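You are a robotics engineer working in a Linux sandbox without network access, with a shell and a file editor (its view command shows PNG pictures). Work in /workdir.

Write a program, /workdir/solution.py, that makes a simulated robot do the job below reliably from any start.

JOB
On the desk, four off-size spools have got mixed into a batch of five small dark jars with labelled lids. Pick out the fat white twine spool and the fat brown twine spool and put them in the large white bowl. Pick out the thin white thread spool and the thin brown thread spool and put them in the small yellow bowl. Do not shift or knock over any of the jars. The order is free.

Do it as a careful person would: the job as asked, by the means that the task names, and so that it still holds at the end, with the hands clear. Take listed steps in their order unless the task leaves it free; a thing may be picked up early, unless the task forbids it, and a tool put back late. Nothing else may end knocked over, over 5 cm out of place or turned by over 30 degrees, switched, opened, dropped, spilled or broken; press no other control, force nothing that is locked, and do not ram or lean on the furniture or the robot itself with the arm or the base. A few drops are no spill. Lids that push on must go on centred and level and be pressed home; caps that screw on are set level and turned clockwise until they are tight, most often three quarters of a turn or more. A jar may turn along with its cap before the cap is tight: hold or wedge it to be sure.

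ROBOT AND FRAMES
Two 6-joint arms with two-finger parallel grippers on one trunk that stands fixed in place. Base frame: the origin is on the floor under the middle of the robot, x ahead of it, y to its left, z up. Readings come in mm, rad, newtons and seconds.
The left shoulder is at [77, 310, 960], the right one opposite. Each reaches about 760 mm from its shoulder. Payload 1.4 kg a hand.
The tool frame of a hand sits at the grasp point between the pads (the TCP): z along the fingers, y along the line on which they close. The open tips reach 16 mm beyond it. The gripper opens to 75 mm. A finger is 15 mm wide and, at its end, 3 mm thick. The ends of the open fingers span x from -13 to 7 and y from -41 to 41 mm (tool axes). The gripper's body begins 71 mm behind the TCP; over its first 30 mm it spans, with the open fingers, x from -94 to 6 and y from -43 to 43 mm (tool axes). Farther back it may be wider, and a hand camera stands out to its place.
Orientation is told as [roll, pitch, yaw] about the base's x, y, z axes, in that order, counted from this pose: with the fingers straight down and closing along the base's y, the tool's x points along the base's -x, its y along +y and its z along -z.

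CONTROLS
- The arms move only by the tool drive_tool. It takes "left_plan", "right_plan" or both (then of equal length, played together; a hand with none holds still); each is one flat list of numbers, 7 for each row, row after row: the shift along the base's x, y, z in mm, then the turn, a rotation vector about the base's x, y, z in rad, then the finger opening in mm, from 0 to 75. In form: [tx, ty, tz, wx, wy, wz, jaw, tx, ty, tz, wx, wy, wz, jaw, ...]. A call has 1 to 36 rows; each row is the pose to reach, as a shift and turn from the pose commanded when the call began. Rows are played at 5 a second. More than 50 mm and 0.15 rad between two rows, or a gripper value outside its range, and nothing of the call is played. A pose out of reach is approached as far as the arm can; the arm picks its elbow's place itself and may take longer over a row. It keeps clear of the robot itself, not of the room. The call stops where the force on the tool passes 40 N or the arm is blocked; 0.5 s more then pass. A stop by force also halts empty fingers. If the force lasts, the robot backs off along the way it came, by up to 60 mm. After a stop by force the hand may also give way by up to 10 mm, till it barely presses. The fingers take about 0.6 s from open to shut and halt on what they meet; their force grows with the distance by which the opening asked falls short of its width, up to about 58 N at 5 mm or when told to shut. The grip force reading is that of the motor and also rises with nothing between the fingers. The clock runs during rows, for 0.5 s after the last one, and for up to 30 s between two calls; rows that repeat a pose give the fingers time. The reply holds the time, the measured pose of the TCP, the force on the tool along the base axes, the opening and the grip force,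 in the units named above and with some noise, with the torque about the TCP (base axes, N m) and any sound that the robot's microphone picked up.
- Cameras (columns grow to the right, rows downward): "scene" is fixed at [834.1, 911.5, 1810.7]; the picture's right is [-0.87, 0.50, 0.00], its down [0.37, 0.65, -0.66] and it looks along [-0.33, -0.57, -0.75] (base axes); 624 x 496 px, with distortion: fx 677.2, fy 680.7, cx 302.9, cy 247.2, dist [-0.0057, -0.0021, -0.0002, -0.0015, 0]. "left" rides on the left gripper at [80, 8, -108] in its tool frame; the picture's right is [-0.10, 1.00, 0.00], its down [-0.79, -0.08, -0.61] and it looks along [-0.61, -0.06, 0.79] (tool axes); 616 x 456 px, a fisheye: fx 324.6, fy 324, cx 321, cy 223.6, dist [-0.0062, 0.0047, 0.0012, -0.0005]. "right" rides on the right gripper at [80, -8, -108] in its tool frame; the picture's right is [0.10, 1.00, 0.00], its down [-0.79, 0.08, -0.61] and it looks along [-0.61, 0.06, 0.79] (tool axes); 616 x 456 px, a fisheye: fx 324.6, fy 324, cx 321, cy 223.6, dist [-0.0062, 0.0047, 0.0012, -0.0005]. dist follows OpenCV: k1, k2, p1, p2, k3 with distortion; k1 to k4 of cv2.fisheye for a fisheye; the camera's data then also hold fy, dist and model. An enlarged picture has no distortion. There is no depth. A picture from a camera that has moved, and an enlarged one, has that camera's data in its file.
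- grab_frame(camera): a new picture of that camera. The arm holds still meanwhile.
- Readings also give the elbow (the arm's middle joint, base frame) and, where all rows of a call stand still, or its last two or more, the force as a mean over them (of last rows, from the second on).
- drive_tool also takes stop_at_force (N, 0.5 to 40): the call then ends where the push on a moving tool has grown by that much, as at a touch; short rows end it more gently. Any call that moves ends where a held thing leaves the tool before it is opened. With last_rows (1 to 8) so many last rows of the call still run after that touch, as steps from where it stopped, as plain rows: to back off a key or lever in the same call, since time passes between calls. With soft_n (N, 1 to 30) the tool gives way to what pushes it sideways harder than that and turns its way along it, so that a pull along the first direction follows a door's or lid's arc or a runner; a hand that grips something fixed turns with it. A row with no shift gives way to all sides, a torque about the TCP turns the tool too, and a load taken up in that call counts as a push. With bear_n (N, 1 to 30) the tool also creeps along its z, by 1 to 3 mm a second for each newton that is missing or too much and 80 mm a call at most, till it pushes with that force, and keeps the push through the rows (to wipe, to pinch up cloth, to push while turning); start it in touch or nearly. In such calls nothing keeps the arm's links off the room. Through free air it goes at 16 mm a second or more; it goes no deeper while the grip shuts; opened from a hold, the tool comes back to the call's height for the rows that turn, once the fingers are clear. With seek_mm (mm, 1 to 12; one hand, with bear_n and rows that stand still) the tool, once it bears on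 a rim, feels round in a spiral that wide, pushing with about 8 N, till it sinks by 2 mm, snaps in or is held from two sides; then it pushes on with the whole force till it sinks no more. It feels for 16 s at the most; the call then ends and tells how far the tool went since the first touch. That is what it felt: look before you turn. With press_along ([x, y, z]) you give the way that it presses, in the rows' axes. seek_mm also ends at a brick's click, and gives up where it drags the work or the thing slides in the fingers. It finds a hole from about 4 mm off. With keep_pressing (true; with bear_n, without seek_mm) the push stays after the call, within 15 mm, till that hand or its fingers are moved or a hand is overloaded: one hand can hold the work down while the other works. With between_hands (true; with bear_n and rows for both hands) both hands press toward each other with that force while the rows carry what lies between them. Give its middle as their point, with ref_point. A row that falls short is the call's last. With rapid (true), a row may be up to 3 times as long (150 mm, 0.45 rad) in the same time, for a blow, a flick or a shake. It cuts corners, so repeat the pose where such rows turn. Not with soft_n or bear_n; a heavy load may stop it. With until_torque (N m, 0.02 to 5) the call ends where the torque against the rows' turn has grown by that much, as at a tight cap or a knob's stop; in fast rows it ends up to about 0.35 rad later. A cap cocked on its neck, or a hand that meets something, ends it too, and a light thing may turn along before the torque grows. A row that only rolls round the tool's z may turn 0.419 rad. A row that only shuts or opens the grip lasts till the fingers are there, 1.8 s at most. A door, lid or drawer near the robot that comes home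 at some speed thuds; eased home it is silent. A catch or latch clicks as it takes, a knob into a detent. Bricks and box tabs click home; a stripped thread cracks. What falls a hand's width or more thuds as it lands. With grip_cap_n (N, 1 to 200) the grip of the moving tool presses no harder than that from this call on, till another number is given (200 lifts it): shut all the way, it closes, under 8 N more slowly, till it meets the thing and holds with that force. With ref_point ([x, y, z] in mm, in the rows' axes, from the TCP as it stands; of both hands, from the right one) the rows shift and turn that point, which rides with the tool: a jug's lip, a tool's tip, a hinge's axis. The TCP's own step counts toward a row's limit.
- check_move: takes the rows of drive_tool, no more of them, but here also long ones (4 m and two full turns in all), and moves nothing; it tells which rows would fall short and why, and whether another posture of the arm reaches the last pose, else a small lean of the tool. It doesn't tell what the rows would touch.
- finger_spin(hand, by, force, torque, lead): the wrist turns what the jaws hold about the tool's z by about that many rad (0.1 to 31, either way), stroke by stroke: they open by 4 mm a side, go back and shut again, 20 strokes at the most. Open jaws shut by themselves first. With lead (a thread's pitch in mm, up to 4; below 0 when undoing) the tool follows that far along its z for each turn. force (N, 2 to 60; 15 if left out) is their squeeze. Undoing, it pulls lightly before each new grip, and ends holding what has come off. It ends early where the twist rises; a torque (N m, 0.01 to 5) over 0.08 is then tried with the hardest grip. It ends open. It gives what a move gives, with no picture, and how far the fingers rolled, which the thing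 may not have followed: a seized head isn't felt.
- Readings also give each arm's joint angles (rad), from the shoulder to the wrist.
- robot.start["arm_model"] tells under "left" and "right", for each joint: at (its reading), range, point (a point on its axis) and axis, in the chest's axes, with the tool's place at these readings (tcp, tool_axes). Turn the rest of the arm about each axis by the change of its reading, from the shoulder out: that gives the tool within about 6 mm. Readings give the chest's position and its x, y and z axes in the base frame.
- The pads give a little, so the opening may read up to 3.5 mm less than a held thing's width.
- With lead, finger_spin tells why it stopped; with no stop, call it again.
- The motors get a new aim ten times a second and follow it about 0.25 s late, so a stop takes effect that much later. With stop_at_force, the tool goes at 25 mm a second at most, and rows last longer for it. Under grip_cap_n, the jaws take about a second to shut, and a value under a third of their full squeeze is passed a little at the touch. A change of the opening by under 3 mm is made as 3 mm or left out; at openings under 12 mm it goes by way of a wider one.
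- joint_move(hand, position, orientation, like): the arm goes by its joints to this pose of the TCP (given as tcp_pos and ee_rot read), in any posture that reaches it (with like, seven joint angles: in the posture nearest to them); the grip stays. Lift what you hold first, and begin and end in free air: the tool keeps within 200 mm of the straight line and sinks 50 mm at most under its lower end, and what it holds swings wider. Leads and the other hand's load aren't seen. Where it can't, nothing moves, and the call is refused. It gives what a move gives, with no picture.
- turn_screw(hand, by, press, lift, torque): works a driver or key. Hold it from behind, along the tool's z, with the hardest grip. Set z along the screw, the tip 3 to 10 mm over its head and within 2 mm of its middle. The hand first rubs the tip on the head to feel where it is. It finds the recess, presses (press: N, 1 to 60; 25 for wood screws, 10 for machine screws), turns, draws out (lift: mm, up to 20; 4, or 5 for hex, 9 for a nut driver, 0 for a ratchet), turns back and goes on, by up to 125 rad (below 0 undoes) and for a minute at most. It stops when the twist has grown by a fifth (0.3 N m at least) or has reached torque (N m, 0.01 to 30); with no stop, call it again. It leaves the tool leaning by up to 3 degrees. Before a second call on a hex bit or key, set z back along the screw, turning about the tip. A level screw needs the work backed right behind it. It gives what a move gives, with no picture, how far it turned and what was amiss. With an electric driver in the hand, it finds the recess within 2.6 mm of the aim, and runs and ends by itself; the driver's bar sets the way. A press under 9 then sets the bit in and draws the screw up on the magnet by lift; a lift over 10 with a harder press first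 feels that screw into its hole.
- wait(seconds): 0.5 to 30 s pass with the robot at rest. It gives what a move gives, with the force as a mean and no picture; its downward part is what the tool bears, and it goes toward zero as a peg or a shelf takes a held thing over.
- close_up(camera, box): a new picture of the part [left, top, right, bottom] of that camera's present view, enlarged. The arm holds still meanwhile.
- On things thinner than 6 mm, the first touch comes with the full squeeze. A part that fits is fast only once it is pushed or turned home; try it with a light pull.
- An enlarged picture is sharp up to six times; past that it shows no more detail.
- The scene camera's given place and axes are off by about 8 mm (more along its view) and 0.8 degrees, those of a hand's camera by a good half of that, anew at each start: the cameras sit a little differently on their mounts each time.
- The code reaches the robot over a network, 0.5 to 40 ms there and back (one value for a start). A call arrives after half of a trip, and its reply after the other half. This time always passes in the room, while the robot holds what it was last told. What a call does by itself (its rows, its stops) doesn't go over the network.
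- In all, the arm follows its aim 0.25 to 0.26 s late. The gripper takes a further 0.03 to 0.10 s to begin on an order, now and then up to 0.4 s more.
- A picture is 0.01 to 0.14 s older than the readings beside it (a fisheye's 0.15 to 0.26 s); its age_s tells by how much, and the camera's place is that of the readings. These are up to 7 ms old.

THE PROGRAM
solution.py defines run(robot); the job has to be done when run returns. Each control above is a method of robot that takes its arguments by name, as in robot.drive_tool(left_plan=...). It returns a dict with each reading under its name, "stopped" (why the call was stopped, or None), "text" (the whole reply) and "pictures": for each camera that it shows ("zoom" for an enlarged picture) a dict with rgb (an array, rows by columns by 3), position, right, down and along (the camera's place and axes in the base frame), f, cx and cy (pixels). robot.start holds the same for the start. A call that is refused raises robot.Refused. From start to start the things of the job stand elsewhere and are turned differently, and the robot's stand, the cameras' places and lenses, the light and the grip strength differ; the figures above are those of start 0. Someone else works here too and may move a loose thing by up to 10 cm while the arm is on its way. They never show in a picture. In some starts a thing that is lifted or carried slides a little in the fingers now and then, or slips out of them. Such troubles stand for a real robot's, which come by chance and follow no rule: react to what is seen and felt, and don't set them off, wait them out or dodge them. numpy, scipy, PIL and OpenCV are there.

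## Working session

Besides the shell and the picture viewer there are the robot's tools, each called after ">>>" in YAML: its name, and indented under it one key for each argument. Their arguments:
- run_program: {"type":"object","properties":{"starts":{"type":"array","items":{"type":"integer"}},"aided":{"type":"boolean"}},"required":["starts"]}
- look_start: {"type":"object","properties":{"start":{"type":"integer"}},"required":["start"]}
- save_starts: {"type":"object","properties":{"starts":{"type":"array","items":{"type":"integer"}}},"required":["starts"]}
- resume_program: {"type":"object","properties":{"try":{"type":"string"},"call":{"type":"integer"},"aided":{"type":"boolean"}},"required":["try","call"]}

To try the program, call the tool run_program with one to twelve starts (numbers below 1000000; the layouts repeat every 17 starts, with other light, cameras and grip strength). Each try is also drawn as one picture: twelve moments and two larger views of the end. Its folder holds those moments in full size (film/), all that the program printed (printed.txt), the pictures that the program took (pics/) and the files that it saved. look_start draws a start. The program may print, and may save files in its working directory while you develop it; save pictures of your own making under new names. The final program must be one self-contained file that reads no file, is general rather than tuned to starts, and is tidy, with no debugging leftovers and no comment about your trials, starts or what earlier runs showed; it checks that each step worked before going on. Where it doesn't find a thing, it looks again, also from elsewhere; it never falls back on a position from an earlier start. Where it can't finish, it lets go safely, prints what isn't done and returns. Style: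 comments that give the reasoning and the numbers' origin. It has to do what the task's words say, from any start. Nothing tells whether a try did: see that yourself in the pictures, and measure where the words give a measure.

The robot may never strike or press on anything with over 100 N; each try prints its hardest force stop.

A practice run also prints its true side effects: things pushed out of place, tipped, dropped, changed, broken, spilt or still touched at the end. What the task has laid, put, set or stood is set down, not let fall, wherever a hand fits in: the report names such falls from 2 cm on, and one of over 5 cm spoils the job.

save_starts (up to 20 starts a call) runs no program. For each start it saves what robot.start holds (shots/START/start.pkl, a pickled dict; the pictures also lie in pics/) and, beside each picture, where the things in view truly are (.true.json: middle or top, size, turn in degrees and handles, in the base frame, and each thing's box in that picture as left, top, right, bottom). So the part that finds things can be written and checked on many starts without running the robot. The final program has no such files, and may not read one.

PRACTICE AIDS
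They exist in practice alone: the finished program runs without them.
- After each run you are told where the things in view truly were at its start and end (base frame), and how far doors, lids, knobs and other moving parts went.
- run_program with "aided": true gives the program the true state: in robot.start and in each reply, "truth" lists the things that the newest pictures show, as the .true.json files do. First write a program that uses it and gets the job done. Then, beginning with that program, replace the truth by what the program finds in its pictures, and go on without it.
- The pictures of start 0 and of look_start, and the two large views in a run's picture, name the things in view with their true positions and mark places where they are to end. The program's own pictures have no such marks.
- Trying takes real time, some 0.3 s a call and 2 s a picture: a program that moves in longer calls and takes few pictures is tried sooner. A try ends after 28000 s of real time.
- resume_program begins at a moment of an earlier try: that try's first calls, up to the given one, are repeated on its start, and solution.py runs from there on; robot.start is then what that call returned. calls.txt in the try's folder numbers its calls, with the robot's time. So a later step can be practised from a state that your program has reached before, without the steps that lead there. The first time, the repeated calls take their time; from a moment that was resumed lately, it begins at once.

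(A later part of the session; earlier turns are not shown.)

```bash
cd /workdir && sed -n 420,820p p2.py; cat dbg.py
```

```text
    def calibrate(self, yaw):
        """Find the camera's true place on the hand (it is up to 20 mm off) from the outline of the fingers.

        The median of three pictures is taken, as a dark background can mislead one of them.
        """
        self.move(opening=WIDE)
        spread, eyes = np.array([6, 4, 6, 0, 0, 0]) + 1e-6, []
        for direction in np.linspace(0, yaw, 3):
            self.overlook(direction)
            view, outline = self.picture(), finger_outline(self.width)
            view.align(outline, view.eye, spread)
            view.refine(lambda: (outline, None), [], np.diag(spread ** 2), view.eye)
            eyes.append(view.eye)
        self.mount, self.calibrated = (np.median(eyes, 0), self.mount[1]), True

    def follow_load(self, view):
        """Find the held spool in the picture, as it may have slid between the pads.

        It lies in the hand's shade, so only its edges count, and a new place has to fit better than the old.
        """
        shifts = np.insert(grid(square((0, 0), 24), 1.5).reshape(-1, 2), 1, 0, 1)
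        load = self.load
        score = view.edge_score(load.shape, load.middle + shifts, load.axis + 0 * shifts, view.cover([]), 1.5)[0]
        score -= .008 * np.minimum(np.linalg.norm(shifts, axis=1), 13)
        if score.max() > .15:
            load.middle, load.score = load.middle + shifts[score.argmax()], score.max()

    def look(self):
        """Take a picture and correct the hand's pose and the map by it. Tells whether it fitted."""
        if self.way == 0:
            return True
        view = self.picture()
        view.blind[int(view.centre[1] + .32 * view.f[1]):] = 1      # the gripper's body
        if self.load is not None:
            if (self.position + spun(self.axes, self.load.hull()))[:, 2].min() > RIM_Z:     # else a rim hides its foot
                self.follow_load(view)
            view.paint(view.blind, self.load.hull(), 1)
        for finger in finger_points(self.width):
            view.paint(view.blind, finger, 1)
        view.blind = cv2.dilate(view.blind, np.ones((5, 5)))
        view.eye, view.axes = self.position + self.axes @ view.eye, self.axes @ view.axes
        # The readings' error changes by about 3 mm and 0.01 rad in a short move, and more in a long one.
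        # Before the first look the map's own error adds to it.
        near = np.repeat(np.minimum([3 + .02 * self.way, .01 + .0001 * self.way], [10, .03]), 3)
        far = np.array([16, 20, 8, .05, .05, .05])
        if not self.desk.update(view, self.position, [near, far] if self.way < np.inf else [far]):
            return False
        axes = view.axes @ self.mount[1].T
        self.shift = view.eye - axes @ self.mount[0] - self.read_position
        self.twist, self.way = self.read_axes.T @ axes, 0.
        return True

    def must_look(self):
        if not self.look():
            raise Setback(f'the {self.side} camera does not show what the map holds')

    def descend(self, aim, tolerance):
        """Come down from above onto the pose that aim() gives from the newest map, looking at each stage.

        Above the gate, where the hand would pass over everything near, it is free to line up. It goes on
        only while it is within `tolerance` along the line on which the fingers close, and 4 mm the other way.
        Returns how much higher than the aim it has stopped.
        """
        for _ in range(16):
            self.must_look()
            position, axes = aim()
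            error = position - self.position
            across, ahead = abs(error @ axes[:, 1]), abs(error @ np.cross(axes[:, 1], UP))
            lined_up = across < tolerance and ahead < 4 and np.linalg.norm(turn_between(self.axes, axes)) < .07
            # A lead far beyond the friction's means that the hand or its load rests on something.
            resting = self.lead < -FRICTION - 8
            if (lined_up or self.load is not None) and (-10 if resting else -5.5) < error[2] < 7:
                return 0. if resting else -error[2]
            if resting:
                raise Setback(f'the {self.side} hand has met something on its way down')
            gate = Relief(self.desk, self.desk.things).lowest(position, spun(axes, self.body()), 12) + 8
            height = self.position[2]
            if height > gate + 9 or lined_up:
                floor = position[2] if lined_up and height < gate + 9 else max(gate, position[2])
                height += (floor - height) / np.ceil(abs(floor - height) / 32 + 1e-6)
            elif max(across, ahead) > 8:
                self.rise(gate + 10)
                height = self.position[2]
            self.move(np.r_[position[:2], height], axes, pace=10)
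        raise Setback(f'the {self.side} hand does not come to rest where it should')


# ---------------------------------------------------------------------------------------------
# The job

TILTS = np.radians(np.arange(10, 63, 4))        # a leaning hand reaches farther; 28 degrees give the best view
RELEASE = 16.                                   # the fingers open by this much to let go
Grasp = namedtuple('Grasp', 'offset axes opening room merit')       # offset: from the spool's middle to the TCP


def plan_grasp(hand, spool, bowl):
    """The reachable grasp from above with the most room round the fingers, or None."""
    desk = hand.desk
    swing, tilt = (a.ravel() for a in np.meshgrid(np.radians(np.arange(-90, 91, 6)), TILTS))
    axes = tool_axes(hand.arm.bearing(spool.middle) + swing, tilt)
    # A standing spool is held 10 mm above its middle, so that the pads lie along half its wall.
    # On a lying one the fingertips, 17 mm below the TCP, must stay off the ground.
    offset = UP * (10 if spool.upright else max(21 - spool.shape.radius, 0))
    position = np.tile(spool.middle + offset, (len(axes), 1))
    skew = abs(axes[:, :, 1] @ spool.axis)
    usable = ((skew < .12) | (skew > .995)) & hand.reaches(position, axes, TRAVEL_Z)
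    if bowl is not None:        # the spool stays level only if the hand leans as much at the bowl
        yaw = hand.arm.bearing(bowl.middle)
        there = np.tile(bowl.middle + 30 * heading(yaw) + 25 * UP, (len(axes), 1))
        usable &= hand.reaches(there, tool_axes(yaw, tilt), TRAVEL_Z)
    relief, best = Relief(desk, desk.others(spool)), (-np.inf, None)
    for i in np.flatnonzero(usable):
        span = spool.span(axes[i, :, 1])
        for opening in np.minimum(span + np.array([10, 14, 18, 24]), WIDE):
            room = min(relief.room(position[i], spun(axes[i], hand_points(opening))), (opening - span) / 2)
            merit = 12 * np.log(room + 2) - 3 * abs(swing[i]) - 6 * abs(tilt[i] - .5)
            if room >= 1.5 and merit > best[0]:
                best = merit, Grasp(offset, axes[i], opening, room, merit)
    return best[1]


def plan_rest(hand, spots, wish, margin):
    """The hand's pose for setting its spool down: level, near `wish`, and a margin clear of other things."""
    relief, load = Relief(hand.desk, hand.desk.things), hand.load
    standing = abs((hand.axes @ load.axis)[2]) > .7
    opened = hand_points(min(hand.width + RELEASE, WIDE))
    ground = hand.desk.heights(spots, [thing for thing in hand.desk.things if thing.is_bowl]).min()
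    options = []
    for swing in np.radians(np.arange(-75, 76, 15)):
        for tilt in TILTS:
            axes = tool_axes(hand.arm.bearing(wish) + swing, tilt)
            rise = min(abs((axes @ load.axis)[2]), 1)
            lean = np.arccos(rise) if standing else np.arcsin(rise)
            points = spun(axes, load.hull())
            position = np.insert(spots - (axes @ load.middle)[:2], 2, 0, 1)
            position[:, 2] = relief.lowest(position, points, 0)
            # Within the margin a bowl's slope rises by less than 25 mm; more than that is another thing.
            foot = relief.lowest(position, points, margin) + points[:, 2].min() - ground
            cost = np.linalg.norm(spots - wish[:2], axis=1) + .5 * foot + 300 * (foot > 25) + 80 * lean + 4 * abs(swing)
            best = np.argsort(cost)[:15]
            room = np.minimum(relief.room(position[best], spun(axes, opened)), 6)
            options += [(cost[i] - 2 * gap, position[i], axes) for i, gap in zip(best, room) if gap >= 0][:3]
    if options:
        _, position, axes = (np.array(field) for field in zip(*sorted(options, key=lambda option: option[0])))
        for i in np.flatnonzero(hand.reaches(position, axes, TRAVEL_Z - 20)):
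            return position[i], axes[i]
    raise Setback(f'no place for the {load.name} is within reach')


def plan_way(hand, position, axes):
    """A corner for the way to `position`, and the height for it: as low as can be, and wide of the jars."""
    desk, start, body = hand.desk, hand.position, hand.body()
    relief = Relief(desk, desk.things)
    corners = np.insert(grid(square(start, 150), 25).reshape(-1, 2), 2, TRAVEL_Z - 20, 1)
    corners = corners[(corners[:, 0] > AREA[0] + 90) & hand.reaches(corners, np.tile(hand.axes, (len(corners), 1, 1)))]
    jars = np.array([thing.middle[:2] for thing in desk.things if thing.name == 'jar']).reshape(-1, 2)
    options = []
    for corner in [start, *corners]:
        first, second = np.linspace(start, corner, 10), np.linspace(corner, position, 30)
        turns = turn(np.outer(np.linspace(0, 1, 30), turn_between(hand.axes, axes))) @ hand.axes
        height = max(relief.lowest(first, spun(hand.axes, body), 15).max(),
                     relief.lowest(second, spun(turns, body), 24).max()) + 10
        way = np.vstack([first, second])[:, :2]
        length = np.linalg.norm(np.diff(way, axis=0), axis=1)
        near_jars = np.exp(-(np.linalg.norm(way[1:, None] - jars, axis=2) / 60) ** 2).sum(1)
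        options.append((height + length @ (.1 + near_jars), corner, height))
    return min(options, key=lambda option: option[0])[1:]


class Job:
    def __init__(self, robot):
        self.robot, self.desk = robot, Desk()
        self.hands = [Hand(robot, side, self.desk) for side in ('left', 'right')]
        self.scene = SceneCamera(robot, self.desk)
        self.tries = dict.fromkeys(BOWL_FOR, 0)
        self.in_doubt = True            # whether the map needs a new survey

    def use(self, hand):
        """Make way for this hand, and have it find its bearings if it comes from afar."""
        for other in self.hands:
            if other is not hand:
                other.park()
        if hand.way > 400:
            yaw = hand.arm.bearing(self.desk.folder[0])
            if not hand.calibrated:
                hand.calibrate(yaw)
            for distance in (440, 380, 470):
                hand.overlook(yaw, distance)
                if hand.look():
                    return
            raise Setback(f'the {hand.side} camera does not show what the map holds')

    def hand_for(self, bowl):
        return min(self.hands, key=lambda hand: np.linalg.norm((bowl.middle - hand.arm.points[0])[:2]))

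    def survey(self):
        """Look over the desk with the arms out of the way, and seek what is missing from other sides."""
        desk = self.desk
        for hand in self.hands:
            hand.park()
        if desk.folder is None:
            self.scene.first_map()
        else:
            self.scene.look(desk.folder[0], 165)
            for bowl in filter(None, map(desk.get, BOWLS)):
                self.scene.look(bowl.middle, 150)
        for middle in grid(AREA, 270).reshape(-1, 2) + 130:
            if desk.missing():
                self.scene.look(middle, 165)
        for hand in self.hands:
            for yaw, distance in ((-.6, 440), (.1, 400), (-.9, 400), (-.3, 400)):
                if desk.held is None and (desk.missing() or desk.unseen()):
                    self.use(hand)
                    hand.overlook(hand.sign * yaw, distance)
                    hand.look()
        desk.upset.update(set(desk.missing()) & set(BOWL_FOR))
        self.in_doubt = False

    def pick(self, hand, spool, grasp):
        desk, planned = self.desk, spool.middle

        def aim():
            if is_gone(spool):
                desk.forget(spool.name)
                raise Setback(f'the {spool.name} is not where it was')
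            position = spool.middle + grasp.offset
            room = Relief(desk, desk.others(spool)).room(position, spun(grasp.axes, hand_points(grasp.opening)))
            if np.linalg.norm(spool.middle - planned) > 15 or room < min(grasp.room - 3, 4.5):
                raise Setback(f'the {spool.name} or a neighbour has been moved')
            return position, grasp.axes

        hand.rise(TRAVEL_Z)
        hand.move(np.r_[spool.middle[:2], TRAVEL_Z], grasp.axes, grasp.opening)
        hand.descend(aim, np.clip(grasp.room / 3, 1.5, 3))
        hand.move(opening=0, grip_cap_n=GRIP_N)
        # The pads give by up to 3.5 mm, and thread lies 3 mm thinner than its flanges.
        if not -8 < hand.width - spool.span(hand.axes[:, 1]) < 4:
            hand.move(opening=grasp.opening)
            desk.upset.add(spool.name)
            raise Setback(f'the fingers have missed the {spool.name}')
        hand.load = Thing(spool.name, (spool.middle - hand.position) @ hand.axes * (1, 0, 1), spool.axis @ hand.axes)
        desk.things, desk.held = desk.others(spool), spool.name

    def carry(self, hand, position, axes):
        corner, height = plan_way(hand, position, axes)
        hand.rise(height, pace=12)
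        for place, attitude in ((corner, hand.axes), (position, axes)):
            if place is position or np.linalg.norm((place - hand.position)[:2]) > 15:
                hand.move(np.r_[place[:2], hand.position[2]], attitude, pace=20)

    def set_down(self, hand, plan, anchor):
        """Bring the held spool to the pose that plan() gives, keeping to the thing `anchor`, and let it go there."""
        position, axes = plan()
        for _ in range(3):
            self.carry(hand, position, axes)
            hand.must_look()
            position, axes = plan()
            if np.linalg.norm((position - hand.position)[:2]) < 20:
                break
        spot, planned = position + axes @ hand.load.middle - anchor.middle, anchor.middle

        def aim():
            goal = anchor.middle + spot - axes @ hand.load.middle
            goal[2] = Relief(self.desk, self.desk.things).lowest(goal, spun(axes, hand.load.hull()), 0)
            if np.linalg.norm(anchor.middle - planned) > 15 or goal[2] > position[2] + 20:
                raise Setback(f'things have moved where the {hand.load.name} is to go')
            return goal, axes

        self.let_go(hand, hand.descend(aim, 3))

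    def let_go(self, hand, gap):
        """Lower the spool by the gap that is left and a hair more (a real push would slide the bowl), open and rise."""
        desk = self.desk
        if gap > -1:
            hand.move(hand.position - (gap + 2) * UP, pace=10)
        spool = Thing(hand.load.name, hand.position + hand.axes @ hand.load.middle, hand.axes @ hand.load.axis)
        spool.slack = desk.slack_of(spool)
        desk.things, desk.held, hand.load = desk.things + [spool], None, None
        desk.upset.add(spool.name)
        hand.move(opening=min(hand.width + RELEASE, WIDE))
        hand.rise(hand.position[2] + 60, pace=12)

    def put_in_bowl(self, hand, bowl):
        def plan():
            # The first spool goes to the far side, which leaves the near side to the second.
            empty = not any(self.desk.bowl_round(thing) is bowl for thing in self.desk.things)
            wish = bowl.middle + empty * hand.load.shape.radius * heading(hand.arm.bearing(bowl.middle))
            spots = grid(square(bowl.middle, bowl.shape.radius), bowl.shape.radius / 24).reshape(-1, 2)
            spots = spots[np.linalg.norm(spots - bowl.middle[:2], axis=1) < .55 * bowl.shape.radius]
            return plan_rest(hand, spots, wish, 9)

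        self.set_down(hand, plan, bowl)
        hand.must_look()

    def hand_over(self, hand):
        """Set the spool down on the folder, near the robot and between its arms."""
        wish = np.array([AREA[0] + 130, 0, FOLDER_Z])
        spots = grid(square(self.desk.folder[0], 200), 10).reshape(-1, 2)
        spots = spots[self.desk.within_folder(spots) > 40]
        anchor = min(self.desk.things, key=lambda thing: np.linalg.norm(thing.middle - wish))
        self.set_down(hand, lambda: plan_rest(hand, spots, wish, 24), anchor)

    def sort(self, name):
        """Take a spool to its bowl; if only the other hand can get at it, that one first brings it nearer."""
        spool, bowl = self.desk.get(name), self.desk.get(BOWL_FOR[name])
        hand = self.hand_for(bowl)
        self.tries[name] += 1
        self.use(hand)
        grasp = plan_grasp(hand, spool, bowl)
        if grasp is not None:
            self.pick(hand, spool, grasp)
            self.put_in_bowl(hand, bowl)
            return
        helper = next(other for other in self.hands if other is not hand)
        self.use(helper)
        grasp = plan_grasp(helper, spool, None)
        if grasp is None:
            raise Setback(f'there is no way to grip the {name}')
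        self.pick(helper, spool, grasp)
        self.hand_over(helper)

    def left_to_do(self):
        return [name for name in BOWL_FOR if not self.desk.is_done(name)]

    def urgency(self, name):
        """The twine goes first, being taller and more in the way, and of each kind the nearer. A spool
        that has been tried twice waits for the others."""
        arm = self.hand_for(self.desk.get(BOWL_FOR[name])).arm
        return self.tries[name] // 2, 'thread' in name, np.linalg.norm(self.desk.get(name).middle - arm.points[0])

    def next_spool(self):
        ready = [name for name in self.left_to_do()
                 if self.desk.get(name) and self.desk.get(BOWL_FOR[name]) and self.tries[name] < 6]
        return min(ready, key=self.urgency, default=None)

    def step(self):
        """Do the next thing that the map calls for. Tells whether there was anything to do."""
        desk = self.desk
        if self.in_doubt or (desk.held is None and self.next_spool() is None):
            self.survey()
            if desk.missing() and desk.held is None and self.next_spool() is None:
                self.survey()           # this time also for spools that lie on their sides
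        holder = next((hand for hand in self.hands if hand.load is not None), None)
        if holder and holder is self.hand_for(desk.get(BOWL_FOR[desk.held])):
            self.put_in_bowl(holder, desk.get(BOWL_FOR[desk.held]))
        elif holder:
            self.hand_over(holder)
        elif self.next_spool():
            self.sort(self.next_spool())
        else:
            return False
        return True

    def work(self):
        for _ in range(20):         # five steps do the job when nothing goes wrong
            try:
                if not self.step():
                    return
            except (Setback, self.robot.Refused) as setback:
                print(f'Looking again, as {setback}.')
                # If a hand's look has just fitted and nothing is missing, the map is as new as it can be.
                self.in_doubt = bool(self.desk.missing()) or all(hand.way > 0 for hand in self.hands)

    def wind_up(self):
        """Leave the hands empty and clear. A spool that is still held is set down right where it is."""
        for hand in self.hands:
            try:
                if hand.load is not None:
                    points = spun(hand.axes, hand.body())
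                    floor = Relief(self.desk, self.desk.things).lowest(hand.position, points, 0)
                    hand.move(np.r_[hand.position[:2], floor + 5], pace=10)
                    self.let_go(hand, hand.position[2] - floor)
            except (Setback, self.robot.Refused) as setback:
                print(f'Letting go at once, as {setback}.')
                hand.load = None
                hand.move(opening=WIDE)
            try:
                hand.park()
            except (Setback, self.robot.Refused) as setback:
                print(f'The hand stays where it is, as {setback}.')

    def report(self):
        for name in self.left_to_do():
            print(f'Not done: the {name} is not in the {BOWL_FOR[name]}.')
        for name in self.desk.unseen():
            print(f'Not sure: the {name} has not been seen since it was let go.')
        if not self.left_to_do() and not self.desk.unseen():
            print('Done: all four spools have been seen in their bowls.')


def run(robot):
    job = Job(robot)
    job.work()
    job.wind_up()
    job.report()


# ======================= DEV ONLY =======================
import pickle, time, traceback
LOG = []; VERB = []; STATE = dict(truth=None, t=0)
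def say(*a): VERB.append(' '.join(str(x) for x in a))
def r1(x): return np.round(np.asarray(x, float), 1).tolist()
class Spy:
    def __init__(s, robot): s._r = robot; s.start = robot.start; s.Refused = robot.Refused; s.n = 0
    def __getattr__(s, k):
        f = getattr(s._r, k)
        def g(**kw):
            t0 = time.time(); r = f(**kw); STATE[k] = STATE.get(k, 0) + time.time() - t0; s.n += 1; STATE['n'] = s.n
            if r.get('pictures'): STATE['pic'] = list(r['pictures'].values())[0]; STATE['truth'] = r.get('truth')
            STATE['reply'] = r
            return r
        return g
def snap(things): return [(t.name, t.middle.copy(), t.axis.copy(), t.score) for t in things]
_update = Desk.update
def update(self, view, pivot, spreads):
    before = snap(self.things); pose = view.eye.copy(), view.axes.copy(); t0 = time.process_time()
    ok = _update(self, view, pivot, spreads)
    LOG.append(dict(n=STATE['n'], pic=STATE['pic'], truth=STATE['truth'], before=before, after=snap(self.things), pose0=pose, pose=(view.eye, view.axes), ok=ok,
                    blind=view.blind.copy(), pivot=pivot, spreads=spreads, folder=self.folder, upset=set(self.upset), held=self.held, slack=[t.slack.copy() for t in self.things]))
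    ch = [(a[0], r1(b[1] - a[1])) for a, b in zip(before, snap(self.things)) if np.linalg.norm(a[1] - b[1]) > 5] + [('NEW', b[0], r1(b[1]), r1(b[2])) for b in snap(self.things)[len(before):]]
    say(f'  #{STATE["n"]} L{len(LOG)-1} look ok={ok} cam', r1(view.eye - pose[0]), r1(np.degrees(turn_between(pose[1], view.axes))), ' '.join(f'{"".join(w[0] for w in t.name.split()[:1])}{t.name.split()[1][:2] if " " in t.name else ""}{t.score*100:.0f}' for t in self.things), ch or '', f'{time.process_time()-t0:.1f}s')
    return ok
Desk.update = update
_look = Hand.look
def look(self):
    if self.way == 0: return True
    ok = _look(self)
    LOG[-1].update(side=self.side, position=self.position, axes=self.axes, width=self.width, mount=self.mount, load=self.load and snap([self.load])[0])
    if self.load:
        m = self.position + self.axes @ self.load.middle; a = self.axes @ self.load.axis
        T = [t for t in STATE['truth'] or [] if 'spool' in t['name'] and np.linalg.norm(t['centre'] - m) < 40]
        say('     load', r1(self.load.middle), np.round(self.load.axis, 2), round(self.load.score, 2), 'at', r1(m), 'tilt', r1(np.degrees(np.arccos(a[2]))), 'TRUE', [(t['centre'], t['tilt']) for t in T])
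    return ok
Hand.look = look
_move = Hand.move
def move(self, position=None, axes=None, opening=None, **kw):
    p0 = self.position
    try: _move(self, position, axes, opening, **kw)
    finally:
        say(f'  #{STATE["n"]} {self.side[0]} move', '' if position is None else f'by {r1(position-p0)} to {r1(position)} err {r1(self.position-position)}', '' if axes is None else f'rot {r1(np.degrees(turn_between(axes,self.axes)))}', 'lead', r1(self.lead), 'w', self.width, 'F', r1(STATE['reply'].get(self.side+'_force', 0)), STATE['reply'].get('stopped') or '', [l for l in STATE['reply'].get('text', '').split('\n') if 'sound' in l.lower() or 'heard' in l.lower()] or '')
Hand.move = move
_pg = plan_grasp
def plan_grasp(hand, spool, bowl):
    t0 = time.process_time(); g = _pg(hand, spool, bowl)
    say('GRASP', spool.name, r1(spool.middle), np.round(spool.axis, 2), g and ('tilt', r1(np.degrees(np.arccos(-g.axes[2, 2]))), 'yaw', r1(np.degrees(np.arctan2(g.axes[1, 2], g.axes[0, 2]))), 'bearing', r1(np.degrees(hand.arm.bearing(spool.middle))), 'open', r1(g.opening), 'room', r1(g.room)), f'{time.process_time()-t0:.1f}s')
    return g
_pr = plan_rest
def plan_rest(hand, spots, wish, margin):
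    t0 = time.process_time(); p, a = _pr(hand, spots, wish, margin)
    say('REST', r1(p + a @ hand.load.middle), 'wish', r1(wish), 'tilt', r1(np.degrees(np.arccos(-a[2, 2]))), 'yaw', r1(np.degrees(np.arctan2(a[1, 2], a[0, 2]))), f'{time.process_time()-t0:.1f}s')
    return p, a
_si = Setback.__init__
def si(self, *a): say('SETBACK', *a); Exception.__init__(self, *a)
Setback.__init__ = si
_run = run
_lg = Job.let_go
def let_go(self, hand, gap):
    say('LETGO gap', r1(gap)); _lg(self, hand, gap)
Job.let_go = let_go
def run(robot):
    spy = Spy(robot); t0 = time.time()
    try: _run(spy)
    except Exception: print(traceback.format_exc()[-500:]); say(traceback.format_exc())
    finally:
        print(f'calls {spy.n} looks {len(LOG)} real {time.time()-t0:.0f}s cpu {time.process_time():.0f}s', {k: round(STATE.get(k, 0)) for k in ('drive_tool', 'grab_frame', 'close_up')})
        open('verbose.txt', 'w').write('\n'.join(VERB) + '\n')
        pickle.dump(LOG, open('looks.pkl', 'wb'))
```

>>> run_program:
  starts: [114,115,117]
  aided: true

```text
start 114: the program ran to its end; ended at 317 s after 142 calls; force stops 0; side effects: none; picture: runs/014_start114/film.png
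truly, at the start (base frame, mm): twine spool middle [501.0, 10.0, 822.0], turned 0.0 degrees; bowl middle [554.0, 183.0, 786.0], turned -101.0 degrees; twine spool middle [604.0, -67.0, 822.0], turned -108.0 degrees; thread spool middle [512.0, -144.0, 817.0], turned 95.0 degrees; glazed bowl middle [524.0, -359.0, 786.0], turned 81.0 degrees; thread spool middle [597.0, -175.0, 817.0], turned -161.0 degrees; sequin jar middle [747.0, -51.0, 816.0], turned -169.0 degrees; sequin jar middle [610.0, 15.0, 816.0], turned 0.0 degrees
truly, at the end (base frame, mm): twine spool middle [578.0, 182.0, 800.0], turned 25.0 degrees; bowl middle [554.0, 183.0, 786.0], turned -101.0 degrees; twine spool middle [527.0, 192.0, 801.0], turned -55.0 degrees; thread spool middle [537.0, -366.0, 793.0], turned 68.0 degrees; glazed bowl middle [524.0, -359.0, 786.0], turned 81.0 degrees; thread spool middle [511.0, -352.0, 793.0], turned 162.0 degrees; sequin jar middle [747.0, -51.0, 816.0], turned -169.0 degrees; floor lamp neck middle [548.0, -601.0, 1210.0], turned to -0.0 degrees (shut -100.0, open 0.0)
truly, parts that move: floor lamp power button slides from 0 (shut) to 2 (open) mm: -0 at the start, -0 to -0 on the way, -0 at the end; floor lamp neck turns from -100 (shut) to 0 (open) degrees: -0 at the start, -0 to -0 on the way, -0 at the end
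Looking again, as the white twine spool or a neighbour has been moved.
Done: all four spools have been seen in their bowls.
calls 142 looks 50 real 938s cpu 155s {'drive_tool': 717, 'grab_frame': 45, 'close_up': 21}

start 115: the program ran to its end; ended at 614 s after 276 calls; force stops 0; side effects: none; picture: runs/014_start115/film.png
truly, at the start (base frame, mm): twine spool middle [501.0, 110.0, 822.0], turned 0.0 degrees; bowl middle [604.0, 333.0, 786.0], turned -92.0 degrees; twine spool middle [510.0, 35.0, 822.0], turned 0.0 degrees; thread spool middle [556.0, -62.0, 817.0], turned 122.0 degrees; glazed bowl middle [449.0, -254.0, 786.0], turned -94.0 degrees; thread spool middle [634.0, 46.0, 817.0], turned 160.0 degrees; sequin jar middle [573.0, 24.0, 816.0], turned -17.0 degrees; sequin jar middle [660.0, -70.0, 816.0], turned 0.0 degrees; pocket folder middle [630.0, 0.0, 776.0], turned -91.0 degrees; pocket folder middle [635.0, 25.0, 788.0], turned -83.0 degrees; pocket folder middle [640.0, -5.0, 770.0], turned -85.0 degrees; pocket folder middle [640.0, 15.0, 782.0], turned -87.0 degrees; pocket folder middle [645.0, -15.0, 764.0], turned -93.0 degrees; sequin jar middle [610.0, 115.0, 816.0], turned 0.0 degrees
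truly, at the end (base frame, mm): twine spool middle [628.0, 334.0, 800.0], turned 45.0 degrees; bowl middle [604.0, 333.0, 786.0], turned -92.0 degrees; twine spool middle [577.0, 331.0, 801.0], turned 33.0 degrees; thread spool middle [447.0, -248.0, 779.0], turned 109.0 degrees; glazed bowl middle [449.0, -254.0, 786.0], turned -94.0 degrees; thread spool middle [457.0, -283.0, 796.0], turned 35.0 degrees; sequin jar middle [573.0, 24.0, 816.0], turned -17.0 degrees; floor lamp power button middle [564.0, -510.0, 985.0], slid to -0.0 (shut 0.0, open 2.0); floor lamp neck middle [548.0, -501.0, 1210.0], turned to -0.0 degrees (shut -100.0, open 0.0)
truly, parts that move: floor lamp power button slides from 0 (shut) to 2 (open) mm: -0 at the start, -0 to -0 on the way, -0 at the end; floor lamp neck turns from -100 (shut) to 0 (open) degrees: -0 at the start, -0 to -0 on the way, -0 at the end
Looking again, as the right hand has met something on its way down.
Looking again, as the right hand has met something on its way down.
Looking again, as the right hand has met something on its way down.
Looking again, as the right hand has met something on its way down.
Looking again, as the right hand has met something on its way down.
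Looking again, as the right hand has met something on its way down.
Looking again, as the right hand has met something on its way down.
Looking again, as the right hand has met something on its way down.
Looking again, as the right camera does not show what the map holds.
Looking again, as things have moved where the white thread spool is to go.
Done: all four spools have been seen in their bowls.
calls 276 looks 109 real 1992s cpu 324s {'drive_tool': 1536, 'grab_frame': 98, 'close_up': 36}

start 117: the program ran to its end; ended at 317 s after 145 calls; force stops 0; side effects: none; picture: runs/014_start117/film.png
truly, at the start (base frame, mm): twine spool middle [501.0, 110.0, 822.0], turned 0.0 degrees; bowl middle [529.0, 323.0, 786.0], turned 86.0 degrees; twine spool middle [519.0, 8.0, 822.0], turned 57.0 degrees; thread spool middle [512.0, -84.0, 817.0], turned 88.0 degrees; glazed bowl middle [580.0, -232.0, 786.0], turned -98.0 degrees; thread spool middle [591.0, -62.0, 817.0], turned -113.0 degrees; sequin jar middle [628.0, 10.0, 816.0], turned -8.0 degrees; sequin jar middle [610.0, 115.0, 816.0], turned 0.0 degrees; sequin jar middle [660.0, -70.0, 816.0], turned 0.0 degrees; pocket folder middle [630.0, 0.0, 776.0], turned -91.0 degrees; pocket folder middle [635.0, 25.0, 788.0], turned -83.0 degrees; pocket folder middle [640.0, -5.0, 770.0], turned -85.0 degrees; pocket folder middle [640.0, 15.0, 782.0], turned -87.0 degrees; pocket folder middle [645.0, -15.0, 764.0], turned -93.0 degrees; glitter jar middle [690.0, 115.0, 816.0], turned 0.0 degrees
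truly, at the end (base frame, mm): twine spool middle [553.0, 325.0, 798.0], turned 26.0 degrees; bowl middle [529.0, 323.0, 786.0], turned 86.0 degrees; twine spool middle [501.0, 315.0, 801.0], turned 107.0 degrees; thread spool middle [596.0, -232.0, 793.0], turned 80.0 degrees; glazed bowl middle [580.0, -232.0, 786.0], turned -98.0 degrees; thread spool middle [566.0, -225.0, 795.0], turned -151.0 degrees; sequin jar middle [628.0, 10.0, 816.0], turned -8.0 degrees; floor lamp power button middle [564.0, -510.0, 985.0], slid to -0.0 (shut 0.0, open 2.0); floor lamp neck middle [548.0, -501.0, 1210.0], turned to -0.0 degrees (shut -100.0, open 0.0)
truly, parts that move: floor lamp power button slides from 0 (shut) to 2 (open) mm: -0 at the start, -0 to -0 on the way, -0 at the end; floor lamp neck turns from -100 (shut) to 0 (open) degrees: -0 at the start, -0 to -0 on the way, -0 at the end
Looking again, as the brown thread spool or a neighbour has been moved.
Done: all four spools have been seen in their bowls.
calls 145 looks 51 real 934s cpu 161s {'drive_tool': 699, 'grab_frame': 48, 'close_up': 27}
```

```bash
cd /workdir; grep -n "GRASP\|REST\|SETBACK\|LETGO" runs/014_start115/verbose.txt | cut -c1-200
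```

```text
8:GRASP white twine spool [496.6, 121.6, 822.0] [0. 0. 1.] ('tilt', 34.0, 'yaw', -40.2, 'bearing', -22.2, 'open', 73.0, 'room', 12.0) 1.0s
18:REST [619.3, 347.1, 800.1] wish [620.2, 345.1, 786.0] tilt 34.0 yaw 4.6 0.9s
24:REST [619.4, 347.4, 800.0] wish [620.3, 345.5, 786.0] tilt 34.0 yaw 4.6 0.9s
40:LETGO gap 3.2
45:GRASP brown twine spool [505.6, 47.3, 822.0] [-0. -0.  1.] ('tilt', 34.0, 'yaw', -29.6, 'bearing', -29.6, 'open', 73.0, 'room', 12.0) 0.8s
58:REST [560.6, 343.5, 803.2] wish [595.9, 343.5, 786.0] tilt 34.0 yaw 4.6 0.8s
64:REST [560.9, 344.2, 803.3] wish [596.2, 344.2, 786.0] tilt 34.0 yaw 4.7 0.8s
77:LETGO gap 3.9
90:GRASP brown thread spool [551.1, -48.7, 817.0] [ 0. -0.  1.] ('tilt', 30.0, 'yaw', 27.1, 'bearing', 27.1, 'open', 50.6, 'room', 12.0) 0.8s
102:REST [458.3, -235.0, 792.8] wish [459.0, -235.4, 785.5] tilt 30.0 yaw 9.2 0.8s
108:REST [458.5, -235.9, 792.7] wish [459.2, -236.3, 785.5] tilt 30.0 yaw 9.1 0.7s
121:LETGO gap 3.5
126:GRASP white thread spool [629.5, 61.2, 817.0] [-0. -0.  1.] ('tilt', 54.0, 'yaw', 32.4, 'bearing', 32.4, 'open', 44.6, 'room', 9.0) 0.4s
141:REST [427.1, -247.5, 797.1] wish [447.0, -240.1, 785.5] tilt 54.0 yaw 8.8 0.8s
147:REST [427.2, -246.9, 797.0] wish [447.1, -239.4, 785.5] tilt 54.0 yaw 8.9 0.7s
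173:SETBACK the right hand has met something on its way down
174:REST [426.5, -244.0, 796.4] wish [446.4, -239.0, 785.5] tilt 54.0 yaw 9.0 0.8s
180:REST [424.4, -238.6, 797.7] wish [446.8, -238.6, 785.5] tilt 54.0 yaw 9.0 0.8s
190:SETBACK the right hand has met something on its way down
191:REST [423.9, -238.3, 797.4] wish [446.3, -238.3, 785.5] tilt 54.0 yaw -5.9 0.8s
197:REST [424.1, -238.2, 797.5] wish [446.5, -238.2, 785.5] tilt 54.0 yaw -5.9 0.9s
207:SETBACK the right hand has met something on its way down
208:REST [426.3, -246.4, 797.1] wish [446.2, -238.9, 785.5] tilt 54.0 yaw 9.0 0.9s
214:REST [426.5, -246.8, 796.7] wish [446.4, -239.3, 785.5] tilt 54.0 yaw 8.9 0.8s
224:SETBACK the right hand has met something on its way down
225:REST [426.2, -230.8, 797.2] wish [446.1, -238.2, 785.5] tilt 54.0 yaw -5.9 0.8s
231:REST [423.7, -238.9, 797.4] wish [446.1, -238.9, 785.5] tilt 54.0 yaw 9.0 1.0s
241:SETBACK the right hand has met something on its way down
242:REST [423.4, -238.7, 797.2] wish [445.8, -238.7, 785.5] tilt 54.0 yaw 9.0 1.0s
248:REST [426.7, -252.6, 795.6] wish [444.2, -245.1, 785.5] tilt 54.0 yaw 23.1 0.9s
274:SETBACK the right hand has met something on its way down
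275:REST [426.3, -249.2, 795.6] wish [443.7, -244.2, 785.5] tilt 54.0 yaw 8.3 0.8s
281:REST [429.0, -254.4, 795.4] wish [444.0, -244.4, 785.5] tilt 54.0 yaw 23.2 0.8s
294:SETBACK the right hand has met something on its way down
295:REST [426.2, -249.0, 795.6] wish [443.6, -244.0, 785.5] tilt 54.0 yaw 8.3 0.8s
301:REST [428.9, -254.3, 795.3] wish [443.8, -244.3, 785.5] tilt 54.0 yaw 23.3 0.8s
339:SETBACK the right hand has met something on its way down
340:REST [426.2, -249.2, 795.6] wish [443.6, -244.2, 785.5] tilt 54.0 yaw 8.3 0.7s
346:REST [428.9, -254.6, 795.3] wish [443.8, -244.7, 785.5] tilt 54.0 yaw 38.2 0.8s
354:SETBACK the right camera does not show what the map holds
359:REST [424.6, -246.3, 796.7] wish [444.5, -243.8, 785.5] tilt 54.0 yaw 8.3 0.7s
363:REST [424.5, -246.2, 796.7] wish [444.4, -243.7, 785.5] tilt 54.0 yaw 8.3 0.7s
367:SETBACK things have moved where the white thread spool is to go
368:REST [454.8, -266.8, 815.5] wish [444.8, -244.4, 785.5] tilt 38.0 yaw -66.8 0.8s
372:REST [447.0, -259.8, 817.0] wish [444.5, -244.9, 785.5] tilt 46.0 yaw -66.8 0.9s
382:LETGO gap -0.1
```

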